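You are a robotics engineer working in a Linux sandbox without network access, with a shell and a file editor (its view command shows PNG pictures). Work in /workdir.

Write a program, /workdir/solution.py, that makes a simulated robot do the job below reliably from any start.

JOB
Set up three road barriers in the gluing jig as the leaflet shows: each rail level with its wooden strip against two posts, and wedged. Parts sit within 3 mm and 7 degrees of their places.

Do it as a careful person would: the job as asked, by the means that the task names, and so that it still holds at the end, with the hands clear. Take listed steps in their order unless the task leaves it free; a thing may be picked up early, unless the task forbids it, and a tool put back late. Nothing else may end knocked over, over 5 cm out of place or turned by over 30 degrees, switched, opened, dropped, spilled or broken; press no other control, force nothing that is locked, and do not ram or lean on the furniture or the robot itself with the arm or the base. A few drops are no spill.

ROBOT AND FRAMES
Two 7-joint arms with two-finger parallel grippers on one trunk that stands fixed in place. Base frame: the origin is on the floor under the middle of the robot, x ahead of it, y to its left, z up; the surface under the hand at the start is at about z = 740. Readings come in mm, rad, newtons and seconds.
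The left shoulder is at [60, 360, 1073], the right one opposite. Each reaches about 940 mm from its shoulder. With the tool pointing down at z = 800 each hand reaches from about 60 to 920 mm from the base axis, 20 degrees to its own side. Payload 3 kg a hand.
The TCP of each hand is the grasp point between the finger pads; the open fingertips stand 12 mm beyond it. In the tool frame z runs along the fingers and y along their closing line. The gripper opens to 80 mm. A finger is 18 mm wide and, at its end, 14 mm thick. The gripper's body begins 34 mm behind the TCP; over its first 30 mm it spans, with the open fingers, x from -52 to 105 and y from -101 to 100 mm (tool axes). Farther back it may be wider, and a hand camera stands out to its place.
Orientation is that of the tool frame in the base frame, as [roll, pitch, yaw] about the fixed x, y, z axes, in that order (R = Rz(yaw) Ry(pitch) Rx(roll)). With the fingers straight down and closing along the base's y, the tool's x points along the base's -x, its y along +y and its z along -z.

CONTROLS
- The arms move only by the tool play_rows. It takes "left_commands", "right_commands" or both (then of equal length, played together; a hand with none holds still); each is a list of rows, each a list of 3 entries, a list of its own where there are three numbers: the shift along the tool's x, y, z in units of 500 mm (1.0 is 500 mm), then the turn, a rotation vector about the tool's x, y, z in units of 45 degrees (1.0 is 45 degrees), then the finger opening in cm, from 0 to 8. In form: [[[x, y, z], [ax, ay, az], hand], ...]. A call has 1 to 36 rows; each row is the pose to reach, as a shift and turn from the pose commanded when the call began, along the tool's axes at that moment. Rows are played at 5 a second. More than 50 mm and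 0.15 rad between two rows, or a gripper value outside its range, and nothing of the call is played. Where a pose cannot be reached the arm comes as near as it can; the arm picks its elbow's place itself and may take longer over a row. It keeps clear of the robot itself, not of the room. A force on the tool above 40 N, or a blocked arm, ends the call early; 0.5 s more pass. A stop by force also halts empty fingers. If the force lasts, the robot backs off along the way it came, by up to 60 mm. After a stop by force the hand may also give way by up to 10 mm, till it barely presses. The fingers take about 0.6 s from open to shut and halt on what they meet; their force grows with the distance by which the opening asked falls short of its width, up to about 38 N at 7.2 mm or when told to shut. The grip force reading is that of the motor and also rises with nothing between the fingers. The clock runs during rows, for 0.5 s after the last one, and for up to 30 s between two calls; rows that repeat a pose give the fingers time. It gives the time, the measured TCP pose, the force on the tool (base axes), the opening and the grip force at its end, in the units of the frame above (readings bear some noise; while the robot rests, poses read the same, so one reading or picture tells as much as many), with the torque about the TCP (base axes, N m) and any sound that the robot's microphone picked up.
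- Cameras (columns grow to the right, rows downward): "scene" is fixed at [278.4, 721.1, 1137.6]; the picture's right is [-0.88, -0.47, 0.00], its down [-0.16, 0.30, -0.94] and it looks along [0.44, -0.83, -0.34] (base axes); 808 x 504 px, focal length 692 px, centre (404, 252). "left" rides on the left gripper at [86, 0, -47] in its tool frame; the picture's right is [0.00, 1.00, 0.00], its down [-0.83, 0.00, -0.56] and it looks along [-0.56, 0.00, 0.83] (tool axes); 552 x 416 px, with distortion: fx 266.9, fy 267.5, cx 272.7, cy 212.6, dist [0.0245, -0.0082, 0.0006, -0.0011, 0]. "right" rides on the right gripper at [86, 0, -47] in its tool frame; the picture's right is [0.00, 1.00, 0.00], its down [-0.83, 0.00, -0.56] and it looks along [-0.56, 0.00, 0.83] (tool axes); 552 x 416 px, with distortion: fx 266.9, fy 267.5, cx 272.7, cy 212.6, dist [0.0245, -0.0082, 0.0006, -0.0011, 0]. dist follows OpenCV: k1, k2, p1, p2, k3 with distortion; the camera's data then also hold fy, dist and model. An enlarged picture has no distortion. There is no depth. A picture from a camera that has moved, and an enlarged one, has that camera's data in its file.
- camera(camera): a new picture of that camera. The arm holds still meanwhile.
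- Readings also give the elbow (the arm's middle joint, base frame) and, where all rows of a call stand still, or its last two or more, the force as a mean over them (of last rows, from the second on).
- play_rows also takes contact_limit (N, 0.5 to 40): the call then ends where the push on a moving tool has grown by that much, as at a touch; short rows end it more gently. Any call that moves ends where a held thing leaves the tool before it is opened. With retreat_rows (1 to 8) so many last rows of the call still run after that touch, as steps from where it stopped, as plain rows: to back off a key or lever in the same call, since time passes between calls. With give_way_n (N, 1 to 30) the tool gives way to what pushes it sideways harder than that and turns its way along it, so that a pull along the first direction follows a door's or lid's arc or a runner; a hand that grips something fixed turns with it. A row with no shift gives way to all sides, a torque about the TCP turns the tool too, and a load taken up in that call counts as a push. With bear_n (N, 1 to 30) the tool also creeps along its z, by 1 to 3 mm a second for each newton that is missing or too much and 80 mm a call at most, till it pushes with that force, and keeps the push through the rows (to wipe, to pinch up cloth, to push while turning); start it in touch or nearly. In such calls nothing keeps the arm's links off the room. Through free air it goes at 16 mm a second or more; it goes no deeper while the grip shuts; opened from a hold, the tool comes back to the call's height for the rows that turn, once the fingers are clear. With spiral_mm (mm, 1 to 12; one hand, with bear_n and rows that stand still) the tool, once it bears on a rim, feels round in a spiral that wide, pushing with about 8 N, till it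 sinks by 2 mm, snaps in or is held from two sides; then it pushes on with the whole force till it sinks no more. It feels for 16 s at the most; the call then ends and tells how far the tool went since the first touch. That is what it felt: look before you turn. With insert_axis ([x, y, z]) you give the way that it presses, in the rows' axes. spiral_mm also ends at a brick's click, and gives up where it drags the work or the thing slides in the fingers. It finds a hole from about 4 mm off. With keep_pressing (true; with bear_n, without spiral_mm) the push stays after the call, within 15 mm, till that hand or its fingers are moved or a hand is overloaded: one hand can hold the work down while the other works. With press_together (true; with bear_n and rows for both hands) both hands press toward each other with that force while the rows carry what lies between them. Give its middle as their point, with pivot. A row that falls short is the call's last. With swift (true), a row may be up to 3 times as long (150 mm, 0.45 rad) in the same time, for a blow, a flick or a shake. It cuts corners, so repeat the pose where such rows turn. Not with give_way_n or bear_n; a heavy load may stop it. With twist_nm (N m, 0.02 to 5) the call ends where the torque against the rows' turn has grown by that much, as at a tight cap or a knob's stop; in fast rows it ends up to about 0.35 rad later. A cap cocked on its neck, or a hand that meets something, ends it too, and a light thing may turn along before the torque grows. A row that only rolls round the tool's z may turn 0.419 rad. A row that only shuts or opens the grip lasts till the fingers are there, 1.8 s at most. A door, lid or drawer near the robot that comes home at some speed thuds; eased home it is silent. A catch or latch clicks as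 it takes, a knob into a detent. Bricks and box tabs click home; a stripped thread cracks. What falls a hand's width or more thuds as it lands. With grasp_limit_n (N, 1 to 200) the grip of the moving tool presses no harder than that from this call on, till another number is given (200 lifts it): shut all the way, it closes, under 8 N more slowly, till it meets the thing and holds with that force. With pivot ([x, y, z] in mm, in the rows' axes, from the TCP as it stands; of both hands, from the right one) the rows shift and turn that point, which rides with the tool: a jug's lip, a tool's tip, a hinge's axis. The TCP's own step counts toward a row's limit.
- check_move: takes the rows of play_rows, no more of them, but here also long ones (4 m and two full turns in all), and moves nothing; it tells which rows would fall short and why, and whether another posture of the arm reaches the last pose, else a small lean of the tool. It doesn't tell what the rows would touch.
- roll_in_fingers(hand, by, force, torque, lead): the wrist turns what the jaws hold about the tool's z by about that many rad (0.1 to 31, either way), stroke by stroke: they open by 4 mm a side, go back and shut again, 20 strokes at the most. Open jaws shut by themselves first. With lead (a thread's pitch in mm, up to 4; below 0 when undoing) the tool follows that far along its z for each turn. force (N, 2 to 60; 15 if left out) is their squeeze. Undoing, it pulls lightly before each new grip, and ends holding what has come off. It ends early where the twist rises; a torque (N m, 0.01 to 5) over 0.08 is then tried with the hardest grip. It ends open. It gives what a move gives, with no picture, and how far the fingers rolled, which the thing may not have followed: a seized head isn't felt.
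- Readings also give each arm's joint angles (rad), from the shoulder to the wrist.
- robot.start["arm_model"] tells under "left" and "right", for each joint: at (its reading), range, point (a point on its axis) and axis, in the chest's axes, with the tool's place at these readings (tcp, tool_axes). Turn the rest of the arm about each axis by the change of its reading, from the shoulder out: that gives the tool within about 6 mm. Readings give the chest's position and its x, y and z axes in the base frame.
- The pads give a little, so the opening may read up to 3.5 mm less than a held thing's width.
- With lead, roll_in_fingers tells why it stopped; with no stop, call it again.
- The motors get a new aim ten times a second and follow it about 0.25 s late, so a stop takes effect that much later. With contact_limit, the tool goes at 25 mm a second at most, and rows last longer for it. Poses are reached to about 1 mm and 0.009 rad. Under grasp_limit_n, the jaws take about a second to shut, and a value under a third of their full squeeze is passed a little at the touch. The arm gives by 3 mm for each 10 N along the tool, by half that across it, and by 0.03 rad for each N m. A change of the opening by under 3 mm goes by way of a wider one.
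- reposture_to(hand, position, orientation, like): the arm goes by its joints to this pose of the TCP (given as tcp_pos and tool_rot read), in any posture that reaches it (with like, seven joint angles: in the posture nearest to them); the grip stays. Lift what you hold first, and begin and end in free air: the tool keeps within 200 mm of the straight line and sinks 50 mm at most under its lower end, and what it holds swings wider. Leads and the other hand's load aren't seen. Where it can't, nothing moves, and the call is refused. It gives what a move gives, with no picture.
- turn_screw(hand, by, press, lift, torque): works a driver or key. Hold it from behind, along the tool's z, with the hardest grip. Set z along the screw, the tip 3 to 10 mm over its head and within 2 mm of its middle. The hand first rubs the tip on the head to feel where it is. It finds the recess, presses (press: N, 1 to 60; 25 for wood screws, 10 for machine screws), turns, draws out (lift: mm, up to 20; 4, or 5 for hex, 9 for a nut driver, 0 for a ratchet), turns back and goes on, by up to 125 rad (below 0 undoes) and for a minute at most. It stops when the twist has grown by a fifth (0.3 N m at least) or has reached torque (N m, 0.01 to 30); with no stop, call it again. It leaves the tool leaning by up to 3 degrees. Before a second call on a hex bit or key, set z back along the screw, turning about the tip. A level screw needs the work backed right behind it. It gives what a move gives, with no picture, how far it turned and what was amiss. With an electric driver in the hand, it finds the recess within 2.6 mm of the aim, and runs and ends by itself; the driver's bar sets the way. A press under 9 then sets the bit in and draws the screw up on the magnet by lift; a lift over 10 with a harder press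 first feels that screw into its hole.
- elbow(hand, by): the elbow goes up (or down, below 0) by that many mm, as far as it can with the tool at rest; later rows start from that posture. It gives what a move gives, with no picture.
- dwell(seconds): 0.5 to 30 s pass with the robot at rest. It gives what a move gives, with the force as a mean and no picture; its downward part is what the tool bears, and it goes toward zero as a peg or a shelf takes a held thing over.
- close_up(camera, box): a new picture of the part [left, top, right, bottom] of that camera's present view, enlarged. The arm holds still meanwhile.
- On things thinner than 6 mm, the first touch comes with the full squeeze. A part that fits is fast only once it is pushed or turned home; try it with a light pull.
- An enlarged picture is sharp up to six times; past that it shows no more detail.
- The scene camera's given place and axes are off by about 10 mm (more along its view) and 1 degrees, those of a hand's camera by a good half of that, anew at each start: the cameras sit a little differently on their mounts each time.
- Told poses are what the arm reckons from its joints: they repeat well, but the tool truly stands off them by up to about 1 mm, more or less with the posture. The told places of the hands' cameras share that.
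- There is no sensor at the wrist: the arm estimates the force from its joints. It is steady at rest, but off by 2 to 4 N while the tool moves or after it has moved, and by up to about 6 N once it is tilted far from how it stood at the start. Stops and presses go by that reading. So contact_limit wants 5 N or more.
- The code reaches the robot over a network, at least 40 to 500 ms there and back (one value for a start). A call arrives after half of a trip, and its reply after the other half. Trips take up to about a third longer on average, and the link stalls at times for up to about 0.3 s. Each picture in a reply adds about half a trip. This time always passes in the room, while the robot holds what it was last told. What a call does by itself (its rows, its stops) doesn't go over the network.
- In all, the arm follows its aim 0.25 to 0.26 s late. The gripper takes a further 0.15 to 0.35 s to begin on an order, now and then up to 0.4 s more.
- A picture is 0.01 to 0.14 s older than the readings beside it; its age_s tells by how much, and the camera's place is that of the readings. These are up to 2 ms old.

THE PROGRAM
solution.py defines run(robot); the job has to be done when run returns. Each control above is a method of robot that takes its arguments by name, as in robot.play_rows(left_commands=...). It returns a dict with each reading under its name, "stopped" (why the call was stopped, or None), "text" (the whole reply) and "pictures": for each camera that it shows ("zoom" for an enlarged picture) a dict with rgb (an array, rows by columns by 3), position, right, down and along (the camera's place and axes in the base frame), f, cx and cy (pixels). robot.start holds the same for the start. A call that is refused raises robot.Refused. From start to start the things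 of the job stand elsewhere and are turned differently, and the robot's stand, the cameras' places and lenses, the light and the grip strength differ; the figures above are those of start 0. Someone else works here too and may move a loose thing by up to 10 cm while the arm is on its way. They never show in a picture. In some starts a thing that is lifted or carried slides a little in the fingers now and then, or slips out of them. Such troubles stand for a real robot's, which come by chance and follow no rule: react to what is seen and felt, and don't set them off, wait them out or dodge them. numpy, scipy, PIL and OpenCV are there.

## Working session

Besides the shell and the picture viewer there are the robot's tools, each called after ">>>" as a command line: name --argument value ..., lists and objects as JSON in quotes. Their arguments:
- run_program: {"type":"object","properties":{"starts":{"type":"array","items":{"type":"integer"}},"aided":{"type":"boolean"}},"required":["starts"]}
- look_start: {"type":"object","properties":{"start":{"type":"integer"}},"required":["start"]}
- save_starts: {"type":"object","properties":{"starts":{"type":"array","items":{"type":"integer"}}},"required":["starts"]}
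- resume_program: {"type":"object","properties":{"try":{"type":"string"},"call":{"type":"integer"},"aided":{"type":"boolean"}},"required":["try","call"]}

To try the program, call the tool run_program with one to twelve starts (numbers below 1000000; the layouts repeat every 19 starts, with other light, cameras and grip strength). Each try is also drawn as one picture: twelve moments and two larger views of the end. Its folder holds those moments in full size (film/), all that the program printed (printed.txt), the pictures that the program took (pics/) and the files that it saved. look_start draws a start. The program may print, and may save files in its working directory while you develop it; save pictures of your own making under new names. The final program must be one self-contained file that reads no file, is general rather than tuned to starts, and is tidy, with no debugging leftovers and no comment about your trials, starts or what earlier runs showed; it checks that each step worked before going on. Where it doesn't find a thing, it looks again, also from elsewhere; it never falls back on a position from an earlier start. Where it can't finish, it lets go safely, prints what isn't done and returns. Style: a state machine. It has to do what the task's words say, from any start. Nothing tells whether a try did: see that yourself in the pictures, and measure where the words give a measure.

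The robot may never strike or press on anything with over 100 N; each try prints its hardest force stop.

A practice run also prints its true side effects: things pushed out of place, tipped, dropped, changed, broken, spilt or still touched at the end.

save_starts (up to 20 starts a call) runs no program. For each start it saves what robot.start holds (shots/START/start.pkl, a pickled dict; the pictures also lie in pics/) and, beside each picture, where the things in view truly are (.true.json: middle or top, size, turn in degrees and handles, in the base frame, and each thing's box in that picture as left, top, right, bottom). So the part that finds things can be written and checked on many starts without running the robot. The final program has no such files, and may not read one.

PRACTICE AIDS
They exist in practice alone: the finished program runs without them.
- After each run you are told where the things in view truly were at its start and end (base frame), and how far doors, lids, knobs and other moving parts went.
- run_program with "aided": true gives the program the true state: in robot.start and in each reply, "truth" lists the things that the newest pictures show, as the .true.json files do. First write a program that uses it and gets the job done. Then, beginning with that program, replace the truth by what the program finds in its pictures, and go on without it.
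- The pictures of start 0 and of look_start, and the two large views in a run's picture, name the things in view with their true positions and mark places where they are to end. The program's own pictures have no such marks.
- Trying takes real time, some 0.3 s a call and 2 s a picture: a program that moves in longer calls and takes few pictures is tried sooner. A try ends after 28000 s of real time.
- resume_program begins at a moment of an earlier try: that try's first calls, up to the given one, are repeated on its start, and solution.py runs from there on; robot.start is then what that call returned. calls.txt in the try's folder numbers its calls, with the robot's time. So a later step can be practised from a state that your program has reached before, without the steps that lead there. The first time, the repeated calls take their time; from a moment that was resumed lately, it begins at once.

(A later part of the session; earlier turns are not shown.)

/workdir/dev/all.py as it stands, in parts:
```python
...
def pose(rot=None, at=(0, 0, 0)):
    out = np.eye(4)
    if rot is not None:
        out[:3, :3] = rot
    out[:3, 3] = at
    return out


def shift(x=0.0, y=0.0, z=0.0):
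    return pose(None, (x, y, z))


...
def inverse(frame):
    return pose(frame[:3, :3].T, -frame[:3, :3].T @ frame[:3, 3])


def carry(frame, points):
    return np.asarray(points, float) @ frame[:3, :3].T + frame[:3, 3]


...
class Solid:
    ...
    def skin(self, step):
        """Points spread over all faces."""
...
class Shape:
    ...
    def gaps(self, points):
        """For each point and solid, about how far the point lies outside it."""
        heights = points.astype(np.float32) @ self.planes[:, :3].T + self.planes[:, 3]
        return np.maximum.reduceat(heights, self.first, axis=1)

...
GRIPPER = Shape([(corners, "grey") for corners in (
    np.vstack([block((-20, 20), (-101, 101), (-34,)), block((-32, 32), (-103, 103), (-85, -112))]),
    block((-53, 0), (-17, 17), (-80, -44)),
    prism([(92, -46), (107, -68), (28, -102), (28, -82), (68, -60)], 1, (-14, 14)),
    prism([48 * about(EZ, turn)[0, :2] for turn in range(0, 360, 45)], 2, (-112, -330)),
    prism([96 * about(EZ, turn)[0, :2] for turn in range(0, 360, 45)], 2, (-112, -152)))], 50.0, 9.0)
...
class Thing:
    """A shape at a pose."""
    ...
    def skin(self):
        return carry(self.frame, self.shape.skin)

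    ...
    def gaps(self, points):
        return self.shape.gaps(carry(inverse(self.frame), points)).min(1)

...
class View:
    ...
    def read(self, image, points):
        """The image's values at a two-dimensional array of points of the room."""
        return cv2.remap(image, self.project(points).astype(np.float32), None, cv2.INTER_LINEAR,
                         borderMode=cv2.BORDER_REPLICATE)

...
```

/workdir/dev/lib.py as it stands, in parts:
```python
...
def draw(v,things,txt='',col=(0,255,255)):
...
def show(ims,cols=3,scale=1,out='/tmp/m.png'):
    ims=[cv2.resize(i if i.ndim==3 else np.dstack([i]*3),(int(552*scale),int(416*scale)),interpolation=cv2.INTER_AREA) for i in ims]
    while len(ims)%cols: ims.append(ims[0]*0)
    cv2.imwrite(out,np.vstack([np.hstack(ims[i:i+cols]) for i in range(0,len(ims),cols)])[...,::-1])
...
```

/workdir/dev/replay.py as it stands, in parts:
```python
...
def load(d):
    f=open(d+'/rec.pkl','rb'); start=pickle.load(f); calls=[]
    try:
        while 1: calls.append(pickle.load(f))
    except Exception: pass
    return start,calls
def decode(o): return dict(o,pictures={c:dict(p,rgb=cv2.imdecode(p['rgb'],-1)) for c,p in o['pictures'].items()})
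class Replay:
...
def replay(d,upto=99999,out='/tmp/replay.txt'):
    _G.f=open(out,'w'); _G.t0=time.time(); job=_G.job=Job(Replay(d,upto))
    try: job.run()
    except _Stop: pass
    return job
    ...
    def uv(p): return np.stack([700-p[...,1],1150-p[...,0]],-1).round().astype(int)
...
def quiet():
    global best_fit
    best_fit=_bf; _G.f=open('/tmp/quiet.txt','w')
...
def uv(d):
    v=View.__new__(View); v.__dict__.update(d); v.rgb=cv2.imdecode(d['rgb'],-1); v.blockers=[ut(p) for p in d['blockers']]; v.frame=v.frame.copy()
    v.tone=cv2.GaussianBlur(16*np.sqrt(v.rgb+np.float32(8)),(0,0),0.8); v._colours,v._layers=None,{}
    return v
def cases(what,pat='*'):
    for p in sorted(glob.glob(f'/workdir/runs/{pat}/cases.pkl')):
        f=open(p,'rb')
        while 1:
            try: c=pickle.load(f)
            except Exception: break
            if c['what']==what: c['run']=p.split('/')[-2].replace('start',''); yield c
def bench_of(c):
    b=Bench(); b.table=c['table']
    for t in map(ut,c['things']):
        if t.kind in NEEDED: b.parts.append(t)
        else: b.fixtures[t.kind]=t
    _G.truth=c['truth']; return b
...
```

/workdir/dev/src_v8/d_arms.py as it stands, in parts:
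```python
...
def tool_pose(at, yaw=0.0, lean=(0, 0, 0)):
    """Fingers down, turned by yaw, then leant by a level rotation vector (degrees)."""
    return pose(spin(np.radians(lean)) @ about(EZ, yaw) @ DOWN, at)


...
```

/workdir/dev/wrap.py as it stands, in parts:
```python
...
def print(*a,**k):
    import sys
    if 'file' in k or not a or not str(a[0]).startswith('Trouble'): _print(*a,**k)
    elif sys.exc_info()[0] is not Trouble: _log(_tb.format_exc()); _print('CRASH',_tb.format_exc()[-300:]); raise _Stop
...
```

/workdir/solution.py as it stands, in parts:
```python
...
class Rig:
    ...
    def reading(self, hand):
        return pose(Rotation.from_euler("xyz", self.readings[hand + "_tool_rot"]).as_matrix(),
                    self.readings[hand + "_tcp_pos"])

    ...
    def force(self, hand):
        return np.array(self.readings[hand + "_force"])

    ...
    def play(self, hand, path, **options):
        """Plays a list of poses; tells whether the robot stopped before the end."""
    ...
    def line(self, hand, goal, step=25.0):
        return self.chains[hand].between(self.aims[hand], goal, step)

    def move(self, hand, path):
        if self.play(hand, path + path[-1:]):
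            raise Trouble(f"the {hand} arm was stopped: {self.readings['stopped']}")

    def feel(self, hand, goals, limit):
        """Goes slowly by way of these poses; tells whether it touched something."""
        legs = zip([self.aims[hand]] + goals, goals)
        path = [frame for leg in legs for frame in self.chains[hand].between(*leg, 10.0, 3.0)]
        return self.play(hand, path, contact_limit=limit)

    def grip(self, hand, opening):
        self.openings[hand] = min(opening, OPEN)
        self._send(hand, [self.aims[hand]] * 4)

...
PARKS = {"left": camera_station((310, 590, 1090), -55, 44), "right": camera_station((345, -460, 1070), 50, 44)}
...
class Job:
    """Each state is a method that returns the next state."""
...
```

View /tmp/m.png

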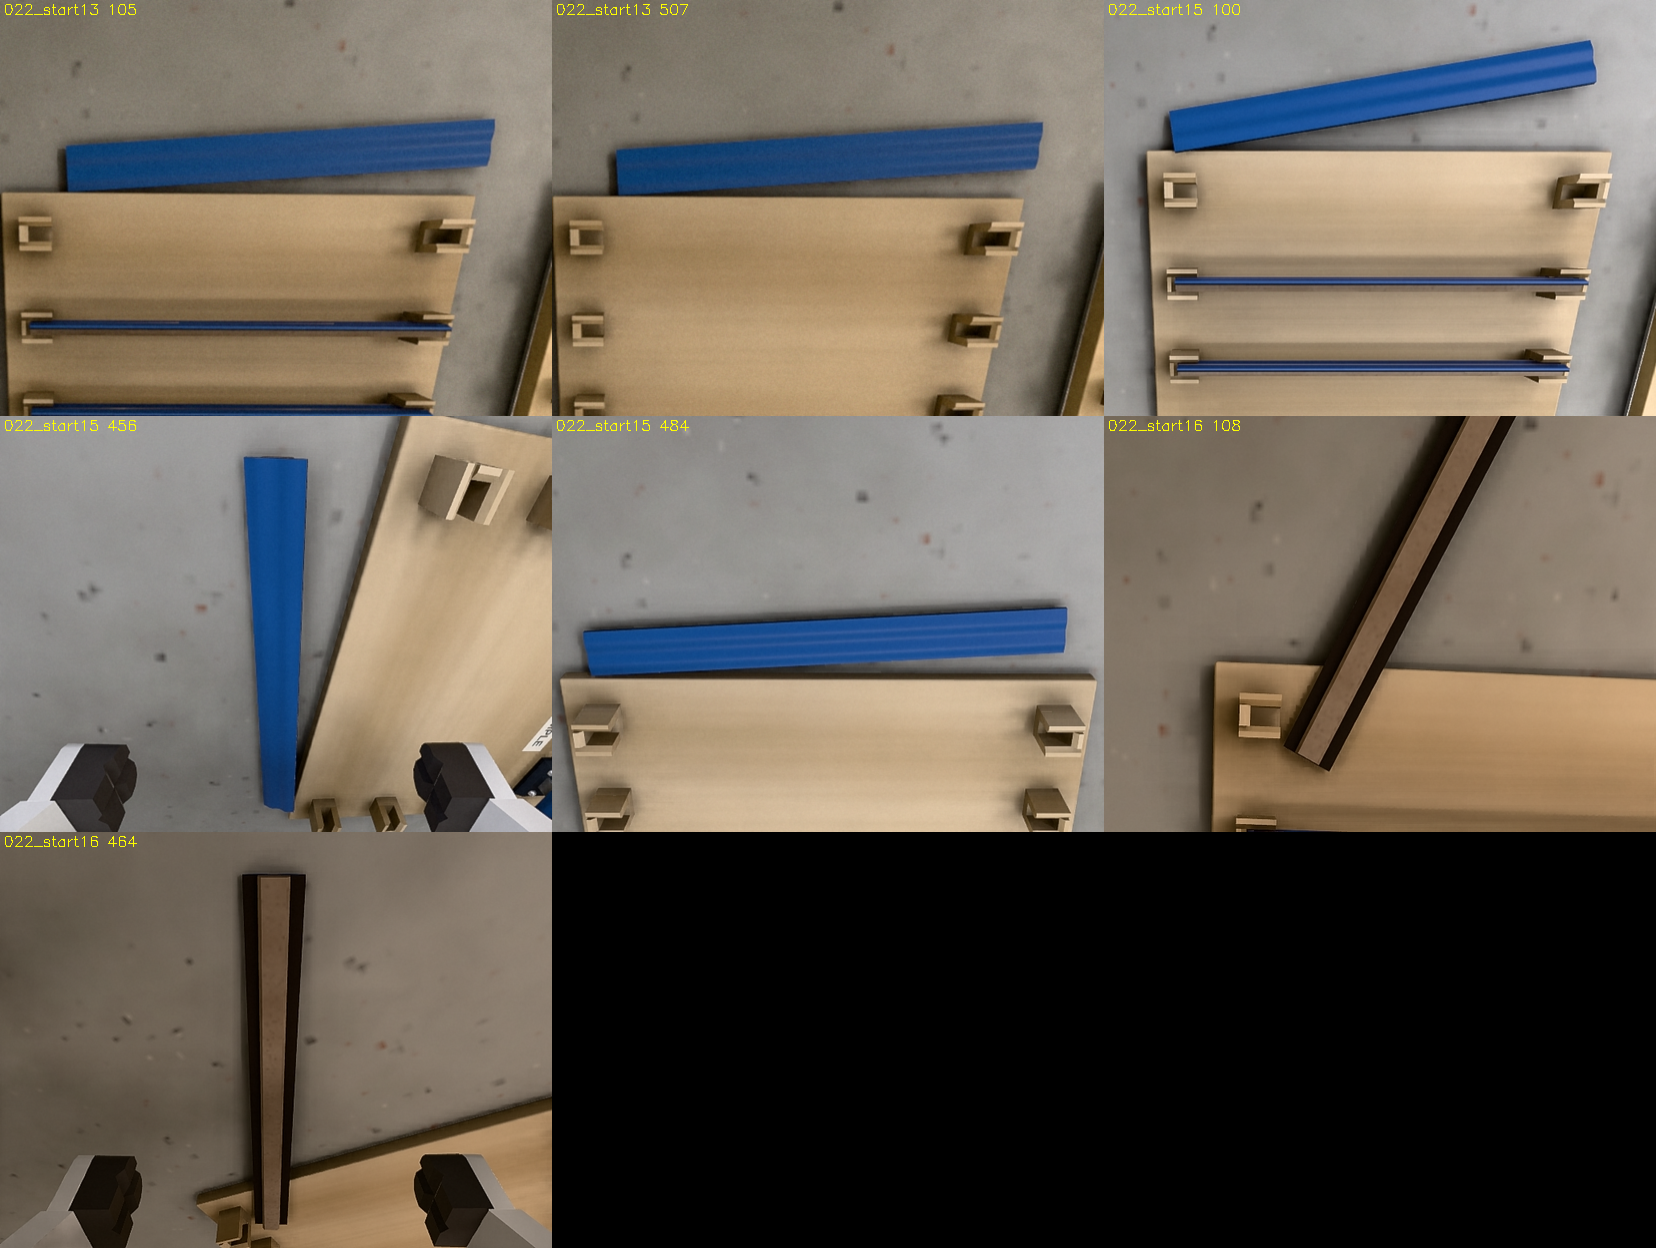

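```bash
cd /workdir; cat dev/brief.sh; awk '$1>=461 && $1<=490' runs/022_start16/log.txt | grep -v -E "track|untwist|register" | cut -c1-180; echo; awk '$1>=296 && $1<=325' runs/022_start13/log.txt | grep -v -E "track|untwist|match_jig"| cut -c1-200
```

```text
#!/bin/bash
# brief.sh runs/xxx [from] [to] : log without the chatter
awk -v a=${2:-0} -v b=${3:-99999} '$1+0>=a && $1+0<=b || $1!~/^[0-9]+$/' $1/log.txt | grep -v -E 'register 0\.[6-9]|sight_j|END|mount|CHOOSE|VERIFY|SET_IN' | sed -E 's/stopped in row ([0-9]+) \([a-z ]+\): the force on the tool changed */TOUCH\1 /; s/ +/ /g; s/\[ /[/g; s/ \]/]/g' | cut -c1-200
461  823      match_jig 0.79 jig [690.2 -19.6 765.6] tilt 0.1 yaw 0.1 | true d 2.6 tilt 0 yaw 0.0 moved 0.6 0.1
461  824      match_jig 0.85 jig [690.  -19.1 765.7] tilt 0.0 yaw 0.1 | true d 2.9 tilt 0 yaw 0.0 moved 0.2 0.0
461  824      match_jig 0.78 jig [690.2 -19.6 765.6] tilt 0.1 yaw 0.1 | true d 2.6 tilt 0 yaw 0.0 moved 0.4 0.1
461  839 CHOOSE
461  857 FETCH right rail [ 527.9 -322.1  748.6] tilt 90.4 yaw -117.9 | true d 0.6 tilt 91 yaw 62.0 cost 41 grip [  9. -38.   0.] w21 open 35 lean 3 place 8 goal [623. -19. 784.] H
464  865      update 0.95 rail [ 528.  -322.7  748.6] tilt 90.4 yaw -117.9 | true d 0.9 tilt 91 yaw 62.0 moved 0.6 0.0
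464  865    recheck True 0.75 rail [ 528.  -322.7  748.6] tilt 90.4 yaw -117.9 | true d 0.9 tilt 91 yaw 62.0
466  868    feel right False short [-0.2  0.2 -0.1] F [-0.5 -0.1 -0.6] w 34.8
468  870    shut right -> 19.5 F [-0.6  0.1 -0.5] grip 40.3
469  872    feel right False short [-0.   0.7  0.2] F [-1.2  0.6 -2.3] w 19.5
470  873 STOP stopped in row 6 (right hand): the held thing left the tool; the commanded pose is now the measured one
470  873 TROUBLE the right arm was stopped: stopped in row 6 (right hand): the held thing left the tool; the commanded pose is now the measured one
470  873 RECOVER
472  876 TAKE_STOCK
476  882      match_jig 0.85 jig [689.6 -19.1 765.8] tilt 0.0 yaw 0.1 | true d 3.0 tilt 0 yaw 0.0 moved 0.5 0.0
482  890      match_jig 0.79 jig [689.9 -19.5 765.6] tilt 0.1 yaw 0.1 | true d 2.6 tilt 0 yaw 0.0 moved 0.5 0.1
482  890      match_jig 0.85 jig [689.6 -19.1 765.9] tilt 0.0 yaw 0.1 | true d 3.0 tilt 0 yaw 0.0 moved 0.3 0.0
482  891      match_jig 0.79 jig [689.9 -19.5 765.6] tilt 0.1 yaw 0.1 | true d 2.6 tilt 0 yaw 0.0 moved 0.3 0.1
482  901 SEARCH
486  910    recognise rail at [ 298. -226.  752.]: 0.72 rail [ 296.2 -266.7  743.4] tilt 90.0 yaw -179.9 | true d 196.5 tilt 90 yaw 59.0
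486  910    doubts 
486  910 CHOOSE
486  914 FETCH left rail [ 296.2 -266.7  743.4] tilt 90.0 yaw -179.9 | true d 196.5 tilt 90 yaw 59.0 cost 51 grip [  9. -55.   0.] w21 open 35 lean 0 place 8 goal [623. -19. 784.] 
488  917 TROUBLE no clear way for the arm
488  917 RECOVER
488  917 TAKE_STOCK
490  922      match_jig 0.85 jig [689.9 -19.1 765.7] tilt 0.0 yaw 0.1 | true d 2.9 tilt 0 yaw 0.0 moved 0.2 0.0

296  498    shut left -> 21.8 F [-0.6 -0.7  1.4] grip 36.7
297  500    feel left False short [-0.2 -0.5 -0.4] F [-0.6 -0.2 -0.6] w 21.8
298  501 SET_IN
301  506    load 2 0.80 post [587.  -40.1 851.7] tilt 0.1 yaw -0.2 | true d 0.7 tilt 0 yaw 0.0
302  510    feel left False short [ 0.4 -0.2 -0. ] F [0.3 0.4 1. ] w 21.8
304  512    load 2 0.85 post [588.3 -40.1 786.5] tilt 0.1 yaw -0.2 | true d 0.6 tilt 0 yaw 0.0
305  513    feel left stopped in row 3 (left hand): the force on the tool changed  short [0.1 0.2 1.7] F [0.8 0.3 0.3] w 21.8
307  515    load 2 0.82 post [588.  -39.8 776.4] tilt 0.0 yaw -0.2 | true d 0.9 tilt 0 yaw 0.0
309  517    feel left False short [-0.4 -0.1 -0.6] F [-0.8  0.6 -0.4] w 29.7
311  518 VERIFY
313  521 CHOOSE
313  526 FETCH left post [897.8 327.1 759. ] tilt 0.0 yaw -247.1 | true d 2.0 tilt 0 yaw 113.0 cost 54 grip [ 0.  1. 33.] w22 open 36 lean 20 place None goal [440.  20. 740.]
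315  531 STOP stopped in row 3 (left hand): the force on the tool passed its limit at 40 N (the readings are from after the 
315  531 TROUBLE the left arm was stopped: stopped in row 3 (left hand): the force on the tool passed its limit at 40 N (the readings are from after the stop); the commanded pose is now the measured o
315  531 RECOVER
316  531    feel left False short [ 0.3 -1.1 -0.1] F [0.2 1.2 0.3] w 79.9
316  531 TAKE_STOCK
```

```bash
cd /workdir; grep -E " rail " runs/022_start14/log.txt | grep -E "rail \[ 6[345]" | grep -v -E "load|board" | cut -c1-180; awk '$1>=413 && $1<=432' runs/022_start14/log.txt | grep -v -E "track|untwist|match_jig"| cut -c1-160
```

```text
108  187    recognise rail at [ 643. -442.  752.]: 0.74 rail [ 644.  -439.1  753.7] tilt 2.1 yaw -3.7 | true d 11.3 tilt 0 yaw -3.0
111  205    recognise rail at [ 583. -247.  752.]: 0.58 rail [ 638.3 -250.   751.6] tilt 2.5 yaw -89.2 | true d 185.4 tilt 0 yaw -3.0
119  218      update 0.53 rail [ 642.9 -435.2  753.6] tilt 2.1 yaw -4.6 | true d 10.4 tilt 0 yaw -3.0 moved 4.1 0.8
119  219    recognise rail at [ 643. -439.  754.]: 0.75 rail [ 650.  -435.3  752.5] tilt 3.8 yaw -2.3 | true d 14.1 tilt 0 yaw -3.0
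119  219      update 0.53 rail [ 644.6 -435.1  751.4] tilt 0.3 yaw -3.4 | true d 12.8 tilt 0 yaw -3.0 moved 5.3 0.1
119  219    recheck True 0.83 rail [ 650.  -435.3  752.5] tilt 3.8 yaw -2.3 | true d 14.1 tilt 0 yaw -3.0
122  225      update 0.07 rail [ 638.1 -249.3  751.6] tilt 2.5 yaw -89.1 | true d 186.1 tilt 0 yaw -3.0 moved 0.7 0.1
122  227    recognise rail at [ 638. -249.  752.]: 0.45 rail [ 633.3 -247.8  748.2] tilt 20.6 yaw -90.1 | true d 188.1 tilt 0 yaw -3.0
122  228      update 0.08 rail [ 638.4 -248.7  749.8] tilt 3.1 yaw -88.9 | true d 186.9 tilt 0 yaw -3.0 moved 0.4 0.1
122  228    recheck True 0.53 rail [ 633.3 -247.8  748.2] tilt 20.6 yaw -90.1 | true d 188.1 tilt 0 yaw -3.0
145  275    recheck True 0.53 rail [ 633.3 -247.8  748.2] tilt 20.6 yaw -90.1 | true d 188.1 tilt 0 yaw -3.0
157  315    doubts rail [ 650.  -435.3  752.5] tilt 3.8 yaw -2.3 | true d 14.1 tilt 0 yaw -3.0; rail [ 604.7 -432.8  749.7] tilt 4.2 yaw -3.3 | true d 16.3 tilt 0 yaw -3.0; rail [ 
166  341    recognise rail at [ 649. -435.  752.]: 0.66 rail [ 646.2 -433.2  750.5] tilt 28.2 yaw -183.2 | true d 14.2 tilt 0 yaw -3.0
413  840 FETCH right rail [ 646.2 -433.2  750.5] tilt 28.2 yaw -183.2 | true d 14.5 tilt 0 yaw -4.0 cost 61 grip [  0. -45.  10.] w7 open 11 lean 28 place None goal [440.  20. 751.
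417  851      update 0.20 rail [ 644.3 -432.5  750.5] tilt 28.2 yaw -183.8 | true d 14.1 tilt 0 yaw -4.0 moved 2.0 0.6
417  854    recognise rail at [ 647. -433.  751.]: 0.63 rail [ 638.2 -433.2  760.9] tilt 7.9 yaw -182.3 | true d 4.6 tilt 0 yaw -4.0
417  856      update 0.71 rail [ 638.2 -433.6  761.7] tilt 8.1 yaw -182.4 | true d 3.9 tilt 0 yaw -4.0 moved 0.5 0.0
417  856    recheck True 0.71 rail [ 638.2 -433.6  761.7] tilt 8.1 yaw -182.4 | true d 3.9 tilt 0 yaw -4.0
420  861      update 0.71 rail [ 636.9 -437.5  761.5] tilt 8.1 yaw -182.0 | true d 5.4 tilt 0 yaw -4.0 moved 4.1 0.4
420  862    recognise rail at [ 639. -434.  762.]: 0.68 rail [ 647.5 -441.9  748. ] tilt 0.6 yaw -3.7 | true d 18.6 tilt 0 yaw -4.0
420  862    recheck True 0.76 rail [ 647.5 -441.9  748. ] tilt 0.6 yaw -3.7 | true d 18.6 tilt 0 yaw -4.0
421  866    recognise rail at [ 600. -248.  752.]: 0.75 rail [ 635.8 -241.4  752.5] tilt 64.8 yaw -268.7 | true d 125.4 tilt 0 yaw 0.0
421  866    doubts rail [ 647.5 -441.9  748. ] tilt 0.6 yaw -3.7 | true d 18.6 tilt 0 yaw -4.0; rail [ 635.8 -241.4  752.5] tilt 64.8 yaw -268.7 | true d 125.4 tilt 0 yaw 0.0
425  877    recognise rail at [ 636. -242.  752.]: 0.22 rail [ 635.8 -238.9  750.7] tilt 53.4 yaw -269.3 | true d 123.5 tilt 0 yaw 0.0
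430  890    recognise rail at [ 647. -442.  748.]: 0.64 rail [ 647.5 -431.9  743.8] tilt 47.7 yaw -184.0 | true d 21.4 tilt 0 yaw -4.0
445  943    recognise rail at [ 642. -438.  752.]: 0.78 rail [ 643.3 -437.   753.3] tilt 0.9 yaw -3.8 | true d 11.1 tilt 0 yaw -4.0
446  946    recognise rail at [ 614. -249.  752.]: 0.54 rail [ 637.5 -242.2  754.3] tilt 100.9 yaw -92.3 | true d 125.7 tilt 0 yaw 0.0
450  951      update 0.54 rail [ 642.3 -437.4  753.3] tilt 0.9 yaw -4.1 | true d 11.0 tilt 0 yaw -4.0 moved 1.0 0.3
450  953    recognise rail at [ 643. -437.  753.]: 0.78 rail [ 649.4 -433.6  752.6] tilt 3.6 yaw -3.7 | true d 14.3 tilt 0 yaw -4.0
450  953      update 0.60 rail [ 643.7 -435.7  751.5] tilt 0.2 yaw -3.7 | true d 12.8 tilt 0 yaw -4.0 moved 1.4 0.0
450  953    recheck True 0.86 rail [ 649.4 -433.6  752.6] tilt 3.6 yaw -3.7 | true d 14.3 tilt 0 yaw -4.0
451  955      update 0.08 rail [ 637.8 -242.1  754.3] tilt 100.9 yaw -93.2 | true d 125.6 tilt 0 yaw 0.0 moved 0.3 0.9
472 1035    doubts rail [ 649.4 -433.6  752.6] tilt 3.6 yaw -3.7 | true d 14.3 tilt 0 yaw -4.0
477 1055 FETCH right rail [ 640.5 -434.9  764.9] tilt 1.1 yaw -4.0 | true d 1.1 tilt 0 yaw -4.0 cost 4 grip [  0. -34.   5.] w7 open 21 lean 1 place 8 goal [ 573. -120.  785.]
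479 1059      update 0.81 rail [ 640.2 -434.6  764.9] tilt 1.1 yaw -3.9 | true d 1.3 tilt 0 yaw -4.0 moved 0.4 0.0
479 1059    recheck True 0.77 rail [ 640.2 -434.6  764.9] tilt 1.1 yaw -3.9 | true d 1.3 tilt 0 yaw -4.0
594 1291 END rail [ 637.2 -120.4  784.6] tilt 0.2 yaw 0.1 | true d 0.7 tilt 0 yaw 0.0 7
413  826 CHOOSE
413  840 FETCH right rail [ 646.2 -433.2  750.5] tilt 28.2 yaw -183.2 | true d 14.5 tilt 0 yaw -4.0 cost 61 grip [  0. -45.  10.] w7 open 11 lean 28 place None 
417  851      update 0.20 rail [ 644.3 -432.5  750.5] tilt 28.2 yaw -183.8 | true d 14.1 tilt 0 yaw -4.0 moved 2.0 0.6
417  854    recognise rail at [ 647. -433.  751.]: 0.63 rail [ 638.2 -433.2  760.9] tilt 7.9 yaw -182.3 | true d 4.6 tilt 0 yaw -4.0
417  856      update 0.71 rail [ 638.2 -433.6  761.7] tilt 8.1 yaw -182.4 | true d 3.9 tilt 0 yaw -4.0 moved 0.5 0.0
417  856    recheck True 0.71 rail [ 638.2 -433.6  761.7] tilt 8.1 yaw -182.4 | true d 3.9 tilt 0 yaw -4.0
417  856 SEARCH
420  861      update 0.71 rail [ 636.9 -437.5  761.5] tilt 8.1 yaw -182.0 | true d 5.4 tilt 0 yaw -4.0 moved 4.1 0.4
420  862    recognise rail at [ 639. -434.  762.]: 0.68 rail [ 647.5 -441.9  748. ] tilt 0.6 yaw -3.7 | true d 18.6 tilt 0 yaw -4.0
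420  862    recheck True 0.76 rail [ 647.5 -441.9  748. ] tilt 0.6 yaw -3.7 | true d 18.6 tilt 0 yaw -4.0
421  866    recognise rail at [ 600. -248.  752.]: 0.75 rail [ 635.8 -241.4  752.5] tilt 64.8 yaw -268.7 | true d 125.4 tilt 0 yaw 0.0
421  866    doubts rail [ 647.5 -441.9  748. ] tilt 0.6 yaw -3.7 | true d 18.6 tilt 0 yaw -4.0; rail [ 635.8 -241.4  752.5] tilt 64.8 yaw -268.7 | true d 125.4 
425  877    recognise rail at [ 636. -242.  752.]: 0.22 rail [ 635.8 -238.9  750.7] tilt 53.4 yaw -269.3 | true d 123.5 tilt 0 yaw 0.0
430  890    recognise rail at [ 647. -442.  748.]: 0.64 rail [ 647.5 -431.9  743.8] tilt 47.7 yaw -184.0 | true d 21.4 tilt 0 yaw -4.0
430  890 CHOOSE
430  905 TROUBLE no rail can be brought to its place
430  905 RECOVER
430  905 TAKE_STOCK
```

```bash
cd /workdir; grep -E "find_fixture|END (rail b|post b|sample|leaflet)" runs/022_start14/log.txt runs/022_start13/log.txt | cut -c14-170; cat > /tmp/t.py <<'EOF'
exec(open('/workdir/dev/replay.py').read())
quiet()
ims=[]
for run,ns in (('022_start14',(108,111,119,417,421)),('022_start16',(486,))):
    for what in('make_out','recheck'):
        for c in cases(what,run):
            if c['n'] in ns:
                v=uv(c['views'][0]); b=bench_of(c); ims.append(draw(v,[b.fixtures['rail board']],run+' %d'%c['n']))
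show(ims,3,1)
st,calls=load('runs/022_start13')
for n in range(310,316):
    name,k,o=calls[n]; print(n+1,name,len(k.get('left_commands',[])),o.get('left_tcp_pos'),o.get('left_tool_rot'),o.get('left_force'),o.get('left_joint angles'),o.get('left_elbow'))
print(calls[314][2]['text'][:900]); print(np.round([r[0]+r[1] for r in calls[314][1]['left_commands']],3))
EOF
rm -f /tmp/m.png; OMP_NUM_THREADS=1 python3 /tmp/t.py
```

```text
t14/log.txt: 31   46      find_fixture 0.42 jig [ 635.6 -122.2  765.6] tilt 0.0 yaw -180.3 | true d 5.5 tilt 0 yaw 0.0 moved 20.0 171.7
t14/log.txt: 31   52      find_fixture 0.66 jig [ 641.3 -120.9  765.6] tilt 0.0 yaw -0.1 | true d 3.1 tilt 0 yaw 0.0 moved 3.4 0.1
t14/log.txt: 74  122      find_fixture 0.72 post board [640.3 154.8 755.3] tilt 0.0 yaw 0.1 moved 1.8 0.1
t14/log.txt: 74  127      find_fixture 0.40 rail board [ 634.2 -432.1  754.1] tilt 0.0 yaw -184.8 | true d 4.0 tilt 0 yaw -3.0 moved 77.7 179.2
t14/log.txt: 74  134      find_fixture 0.34 rail board [ 648.5 -224.6  754.1] tilt 0.0 yaw -3.4 | true d 210.7 tilt 0 yaw -3.0 moved 0.6 0.6
t14/log.txt: 74  135      find_fixture 0.93 leaflet [ 893.6 -147.7  875.6] tilt 0.0 yaw 1.3 | true d 21.6 tilt 0 yaw 1.0 moved 4.4 0.7
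t14/log.txt: 74  135      find_fixture 0.04 sample [ 727.5 -264.6  767. ] tilt 0.0 yaw -5.3 | true d 174.9 tilt 0 yaw -3.0 moved 22.2 14.9
t14/log.txt: 74  136      find_fixture 0.24 sample [ 724.5 -300.4  767. ] tilt 0.0 yaw -4.9 | true d 139.0 tilt 0 yaw -3.0 moved 2.4 0.4
t14/log.txt:107  184      find_fixture 0.52 rail board [ 650.5 -124.   754.1] tilt 0.0 yaw 0.1 | true d 311.3 tilt 0 yaw -3.0 moved 2.0 0.5
t14/log.txt:107  185      find_fixture 0.73 sample [ 714.7 -439.5  767. ] tilt 0.0 yaw -3.3 | true d 0.6 tilt 0 yaw -3.0 moved 1.7 0.4
t14/log.txt:118  217      find_fixture 0.28 rail board [ 637.3 -118.6  754.1] tilt 0.0 yaw 0.4 | true d 316.4 tilt 0 yaw -3.0 moved 3.4 0.3
t14/log.txt:144  274      find_fixture 0.33 rail board [ 631.  -118.4  754.1] tilt 0.0 yaw 2.7 | true d 316.7 tilt 0 yaw -3.0 moved 3.7 2.6
t14/log.txt:449  950      find_fixture 0.51 rail board [ 627.3 -120.3  754.1] tilt 0.0 yaw -0.1 | true d 314.8 tilt 0 yaw -4.0 moved 4.4 0.1
t14/log.txt:465  992      find_fixture 0.51 rail board [ 627.6 -121.8  754.1] tilt 0.0 yaw -0.2 | true d 313.3 tilt 0 yaw -4.0 moved 4.6 0.3
t14/log.txt:594 1291 END post board [640.3 154.8 755.3] tilt 0.0 yaw 0.1 None
t14/log.txt:594 1291 END rail board [ 651.1 -123.2  754.1] tilt 0.0 yaw -0.0 | true d 312.2 tilt 0 yaw -4.0 None
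t14/log.txt:594 1291 END leaflet [ 893.6 -148.4  875.6] tilt 0.0 yaw 1.3 None
t14/log.txt:594 1291 END sample [ 714.6 -439.7  767. ] tilt 0.0 yaw -3.4 | true d 0.7 tilt 0 yaw -4.0 None
t13/log.txt: 36   41      find_fixture 0.66 jig [638.4  32.5 765.6] tilt 0.0 yaw 0.6 | true d 3.9 tilt 0 yaw 0.0 moved 2.5 0.6
t13/log.txt: 36   49      find_fixture 0.65 jig [642.8  29.7 765.6] tilt 0.0 yaw 0.0 | true d 3.8 tilt 0 yaw 0.0 moved 1.3 0.0
t13/log.txt: 76  104      find_fixture 0.51 post board [640.5 304.9 755.3] tilt 0.0 yaw -180.1 moved 101.4 177.9
t13/log.txt: 76  113      find_fixture 0.75 rail board [ 642.8 -260.2  754.1] tilt 0.0 yaw -0.3 | true d 1.2 tilt 0 yaw 0.0 moved 1.3 0.3
t13/log.txt: 76  114      find_fixture 0.88 leaflet [871.5  21.1 875.6] tilt 0.0 yaw 8.7 | true d 22.0 tilt 0 yaw 9.0 moved 5.4 0.7
t13/log.txt: 76  116      find_fixture 0.74 sample [ 721.1 -261.   767. ] tilt 0.0 yaw -0.1 | true d 1.0 tilt 0 yaw 0.0 moved 1.1 0.2
t13/log.txt:132  203      find_fixture 0.42 post board [639.6 304.6 755.3] tilt 0.0 yaw -180.1 | true d 0.6 tilt 0 yaw 0.0 moved 1.6 0.1
t13/log.txt:143  222      find_fixture 0.26 post board [640.4 181.4 755.3] tilt 0.0 yaw -179.8 | true d 123.6 tilt 0 yaw 0.0 moved 4.6 2.2
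t13/log.txt:261  445      find_fixture 0.48 post board [642.4 304.4 755.3] tilt 0.0 yaw -180.2 | true d 2.5 tilt 0 yaw 0.0 moved 2.2 0.2
t13/log.txt:522  883      find_fixture 0.44 post board [640.  304.5 755.3] tilt 0.0 yaw -180.1 | true d 0.5 tilt 0 yaw 0.0 moved 0.2 0.1
t13/log.txt:527  895      find_fixture 0.40 post board [642.7 304.3 755.3] tilt 0.0 yaw -180.2 | true d 2.8 tilt 0 yaw 0.0 moved 3.4 0.2
t13/log.txt:564 1015      find_fixture 0.44 post board [639.9 304.9 755.3] tilt 0.0 yaw -180.1 | true d 0.3 tilt 0 yaw 0.0 moved 0.4 0.1
t13/log.txt:569 1028      find_fixture 0.39 post board [642.6 304.5 755.3] tilt 0.0 yaw -180.2 | true d 2.7 tilt 0 yaw 0.0 moved 2.4 0.1
t13/log.txt:607 1150      find_fixture 0.44 post board [640.1 304.8 755.3] tilt 0.0 yaw -180.1 | true d 0.4 tilt 0 yaw 0.0 moved 0.2 0.1
t13/log.txt:612 1161      find_fixture 0.38 post board [642.6 304.6 755.3] tilt 0.0 yaw -180.1 | true d 2.7 tilt 0 yaw 0.0 moved 2.5 0.1
t13/log.txt:620 1247 END post board [640.1 304.5 755.3] tilt 0.0 yaw -180.1 None
t13/log.txt:620 1247 END rail board [ 643.  -260.4  754.1] tilt 0.0 yaw -0.4 | true d 1.4 tilt 0 yaw 0.0 None
t13/log.txt:620 1247 END leaflet [872.2  19.1 875.6] tilt 0.0 yaw 8.8 None
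t13/log.txt:620 1247 END sample [ 721.5 -260.8  767. ] tilt 0.0 yaw -0.2 | true d 1.0 tilt 0 yaw 0.0 None
311 play_rows 4 [587.9, -40.0, 860.1] [3.142, 0.002, 1.571] [-0.7, -0.5, -0.6] [0.314, 0.646, 0.374, 1.756, -0.311, 0.798, -0.733] [290.0, 253.9, 1279.0]
312 close_up 0 None None None None None
313 close_up 0 None None None None None
314 play_rows 20 [873.6, 324.6, 920.8] [-3.018, 0.347, -2.743] [0.0, -1.0, 0.9] [0.094, 0.843, -0.065, 1.302, 0.016, 0.632, 0.426] [349.9, 338.0, 1222.1]
315 play_rows 5 [873.8, 324.5, 895.8] [-3.021, 0.349, -2.747] [0.3, 1.8, 0.7] [0.096, 0.883, -0.066, 1.3, 0.014, 0.593, 0.428] [356.0, 336.9, 1209.9]
316 play_rows 1 [873.6, 324.3, 900.3] [-3.023, 0.349, -2.747] [0.2, 1.2, 0.3] [0.096, 0.876, -0.066, 1.3, 0.014, 0.6, 0.428] [355.0, 337.1, 1211.9]
t: 491.2
left_tcp_pos: [873.8, 324.5, 895.8]
left_tool_rot: [-3.021, 0.349, -2.747]
left_force: [0.3, 1.8, 0.7]
left_moment: [-0.03, 0.12, 0.08]
left_grip_width: 79.9
left_grasp_force: 0.1
left_joint angles: [0.096, 0.883, -0.066, 1.3, 0.014, 0.593, 0.428]
left_elbow: [356.0, 336.9, 1209.9]
right_tcp_pos: [404.8, -388.6, 1037.7]
right_tool_rot: [3.136, 0.169, -2.271]
right_force: [0.8, 1.8, 0.3]
right_moment: [-0.03, 0.12, -0.1]
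right_grip_width: 80.1
right_grasp_force: 0.0
right_joint angles: [-0.002, -0.661, -0.143, 2.8, 0.072, 0.911, -1.031]
right_elbow: [-70.0, -372.0, 1372.0]
left joints allow a turn about the tool's z of: [4.538, -1.92]
chest position: [0.1, -0.2, 1072.9]
chest axes: [[1.0, 0.0, 0.0001], [0.0, 1.0, 0.0], [-0.0001, 0.0, 1.0]]
stops so far: 1, the hardest at 40 N
stopped in row 3 (left hand): the force on the tool passed its limit at 40 N (the readings are from after
[[ 0.01  0.01  0.04 -0.   -0.   -0.  ]
 [ 0.03  0.01  0.08 -0.   -0.   -0.  ]
 [ 0.04  0.01  0.12 -0.   -0.   -0.  ]
 [ 0.06  0.02  0.16 -0.   -0.   -0.  ]
 [ 0.06  0.02  0.16 -0.   -0.   -0.  ]]
```

View /tmp/m.png

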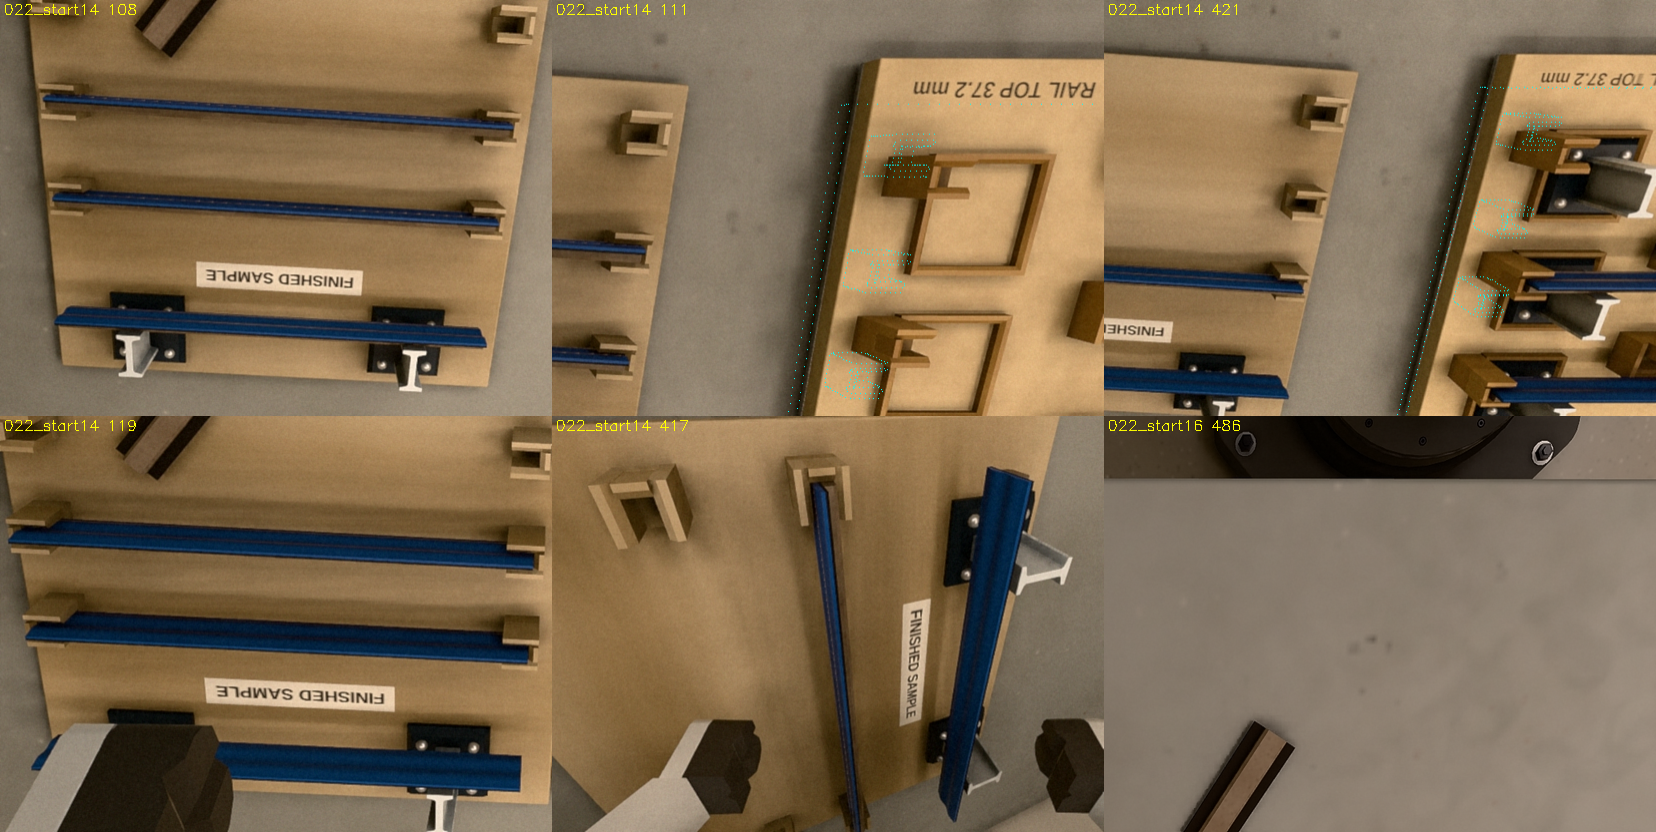

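```bash
cd /workdir; cat > /tmp/t.py <<'EOF'
exec(open('/workdir/dev/replay.py').read())
quiet()
st,calls=load('runs/022_start13')
seen={}
for n,k,o in calls[:320]:
    for u in o.get('truth',[]):
        if u['name'] not in('large barrier post','large barrier rail','red wedge'): seen[u['name']]=u
for u in seen.values(): print({k:v for k,v in u.items() if k in('name','centre','size','yaw','tilt','foot_top_z')})
c=[c for c in cases('load','022_start13') if c['n']<316][-1]; b=bench_of(c)
o=calls[313][2]; T=pose(Rotation.from_euler('xyz',o['left_tool_rot']).as_matrix(),o['left_tcp_pos'])
for dz in (0,20,40,60,80):
    g=Thing('gripper',shift(z=-dz)@T,GRIPPER)
    L=b.fixtures['leaflet']; G=g.shape.gaps(carry(inverse(g.frame),L.skin)); i=G.min(1).argmin()
    print(dz,G.min(0).round(1),L.skin[i].round(),L.shape.skin[i].round())
print(calls[314][2]['text'][800:1300])
ims=[]
for n in range(100,330):
    name,k,o=calls[n]
    if name=='camera' and k['camera']=='left':
        p=decode(o)['pictures']['left']; ims.append(p['rgb']); print(n+1,np.round(p['position']))
ims=ims[:5]+[st['pictures']['scene']['rgb']]
show(ims,3,1)
EOF
rm -f /tmp/m.png; OMP_NUM_THREADS=1 python3 /tmp/t.py
```

```text
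{'name': 'gluing jig', 'centre': [640.0, 30.0, 763.0], 'size': [240.0, 220.0, 47.0], 'yaw': -90.0, 'tilt': 0, 'foot_top_z': [740.0, 787.0]}
{'name': 'rail board', 'centre': [643.0, -259.0, 754.0], 'size': [240.0, 210.0, 28.0], 'yaw': -90.0, 'tilt': 0, 'foot_top_z': [740.0, 767.0]}
{'name': 'finished sample barrier', 'centre': [721.0, -260.0, 767.0], 'size': [210.0, 39.0, 37.0], 'yaw': -90.0, 'tilt': 0, 'foot_top_z': [748.0, 785.0]}
{'name': 'green rag', 'centre': [627.0, 576.0, 761.0]}
{'name': 'post board', 'centre': [640.0, 305.0, 755.0], 'size': [220.0, 210.0, 30.0], 'yaw': -90.0, 'tilt': 0, 'foot_top_z': [740.0, 770.0]}
{'name': 'barrier leaflet', 'centre': [908.0, 34.0, 873.0], 'size': [420.0, 193.0, 265.0], 'yaw': -85.0, 'tilt': 0, 'foot_top_z': [740.0, 1005.0]}
{'name': 'orange t-shirt', 'centre': [872.0, 528.0, 784.0]}
0 [-6.6 61.4 64.9 55.3 45.4] [893. 236. 971.] [129. 210. 231.]
20 [-9.1 61.5 59.1 51.4 26.7] [881. 234. 951.] [118. 210. 211.]
40 [-10.2  61.9  53.3  45.8  20. ] [873. 233. 937.] [110. 210. 197.]
60 [-10.1  62.6  52.2  44.2  14.1] [869. 233. 931.] [106. 210. 190.]
80 [-11.3  63.3  51.4  44.7  10.2] [862. 231. 917.] [ 98. 210. 177.]
ed in row 3 (left hand): the force on the tool passed its limit at 40 N (the readings are from after the stop); the commanded pose is now the measured one
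132 [ 570.  400. 1070.]
143 [ 441.  230. 1070.]
261 [ 474.  235. 1028.]
```

View /tmp/m.png

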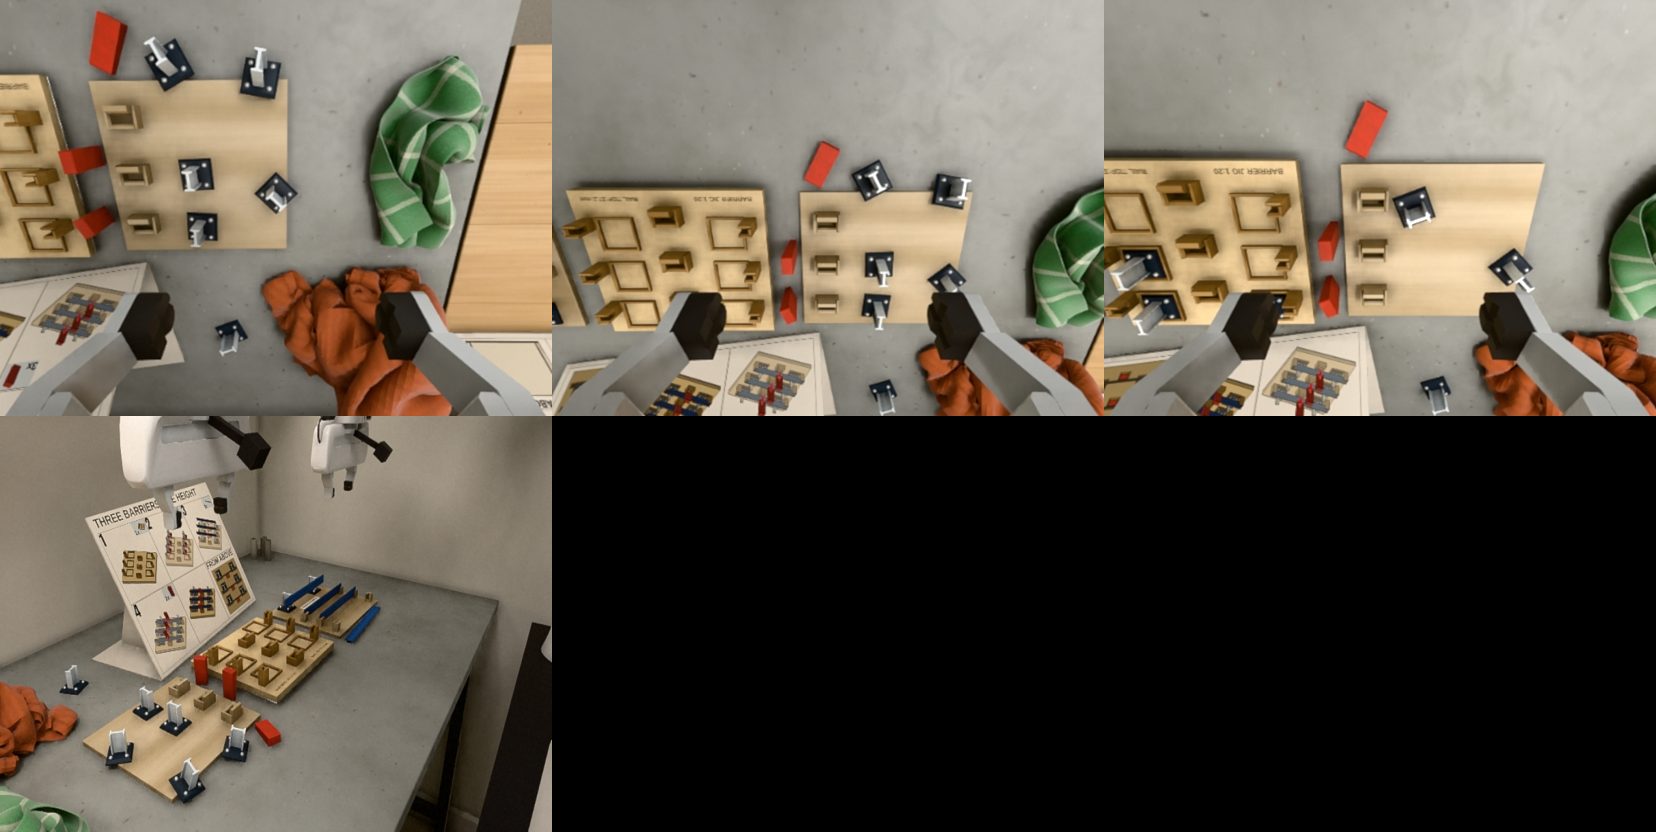

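```bash
cd /workdir
cat src/*.py > solution.py; cat >> solution.py <<'EOF'

def run(robot):
    np.set_printoptions(suppress=True, precision=1)
    job=Job(robot); rig=job.rig; h='right'
    def rail():
        t=robot.camera(camera=h)['truth']
        u=min((u for u in t if u['name']=='large barrier rail'),key=lambda u:u['centre'][0]); print('rail',u['centre'],u['yaw'],u['tilt']); return u
    rig.move('left',rig.line('left',PARKS['left']))
    rig.move(h,rig.line(h,tool_pose((520,-241,900),0)))
    for mode,d in (('pos',(-25,0)),('pos4',(-25,0)),('pos',(0,30))):
        u=rail(); c=np.array(u['centre'],float); c[2]=746.6+12.2
        T=tool_pose(c,u['yaw']+90)
        rig.move(h,rig.line(h,shift(z=30)@T)); rig.grip(h,50)
        print('touch',rig.feel(h,[shift(z=4)@T,shift(z=-3)@T],6),rig.reading(h)[:3,3],rig.force(h))
        P=shift(z=-2.5 if mode=='pos' else -4)@rig.aims[h]
        rig.play(h,[P,P]); print('pressed',rig.reading(h)[:3,3],rig.force(h))
        print('drag',rig.feel(h,[shift(*d)@P],15),rig.reading(h)[:3,3],rig.force(h))
        rig.move(h,rig.line(h,shift(z=100)@rig.aims[h])); rig.grip(h,80)
    rail()
EOF
sed -n 478,484p runs/022_start13/calls.txt | cut -c1-100; cat src/d_arms.py | sed -n 1,30p
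```

```text
478 789.9 s play_rows
479 791.5 s play_rows
480 793.0 s play_rows
481 794.3 s play_rows
482 795.3 s play_rows
483 795.7 s close_up
484 815.0 s play_rows
# ---------------------------------------------------------------- arms

HANDS = ("left", "right")
OTHER = {"left": "right", "right": "left"}
SIDE = {"left": 1, "right": -1}
DOWN = np.diag([-1.0, 1.0, -1.0])
OPEN, ELBOW_RADIUS = 80.0, 130.0


class Trouble(Exception):
    """A step did not work out; the state machine looks again and goes on from what it sees."""


def tool_pose(at, yaw=0.0, lean=(0, 0, 0)):
    """Fingers down, turned by yaw, then leant by a level rotation vector (degrees)."""
    return pose(spin(np.radians(lean)) @ about(EZ, yaw) @ DOWN, at)


def lean_and_yaw(tools):
    """The inverse of tool_pose for a stack of poses."""
    x, z = tools[:, :3, 0], tools[:, :3, 2]
    lean = unit(cross(-EZ, z)) * np.arccos(np.clip(-z[:, 2:], -1, 1))
    level = Rotation.from_rotvec(-lean).apply(np.array(x))
    return np.degrees(lean), np.degrees(np.arctan2(-level[:, 1], -level[:, 0]))


class Chain:
    """The kinematics of one arm with its elbow up."""

    RESERVE = np.array([0.15, 0.15, 0.0, 0.2, 0.2, 0.2, 0.3])
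```

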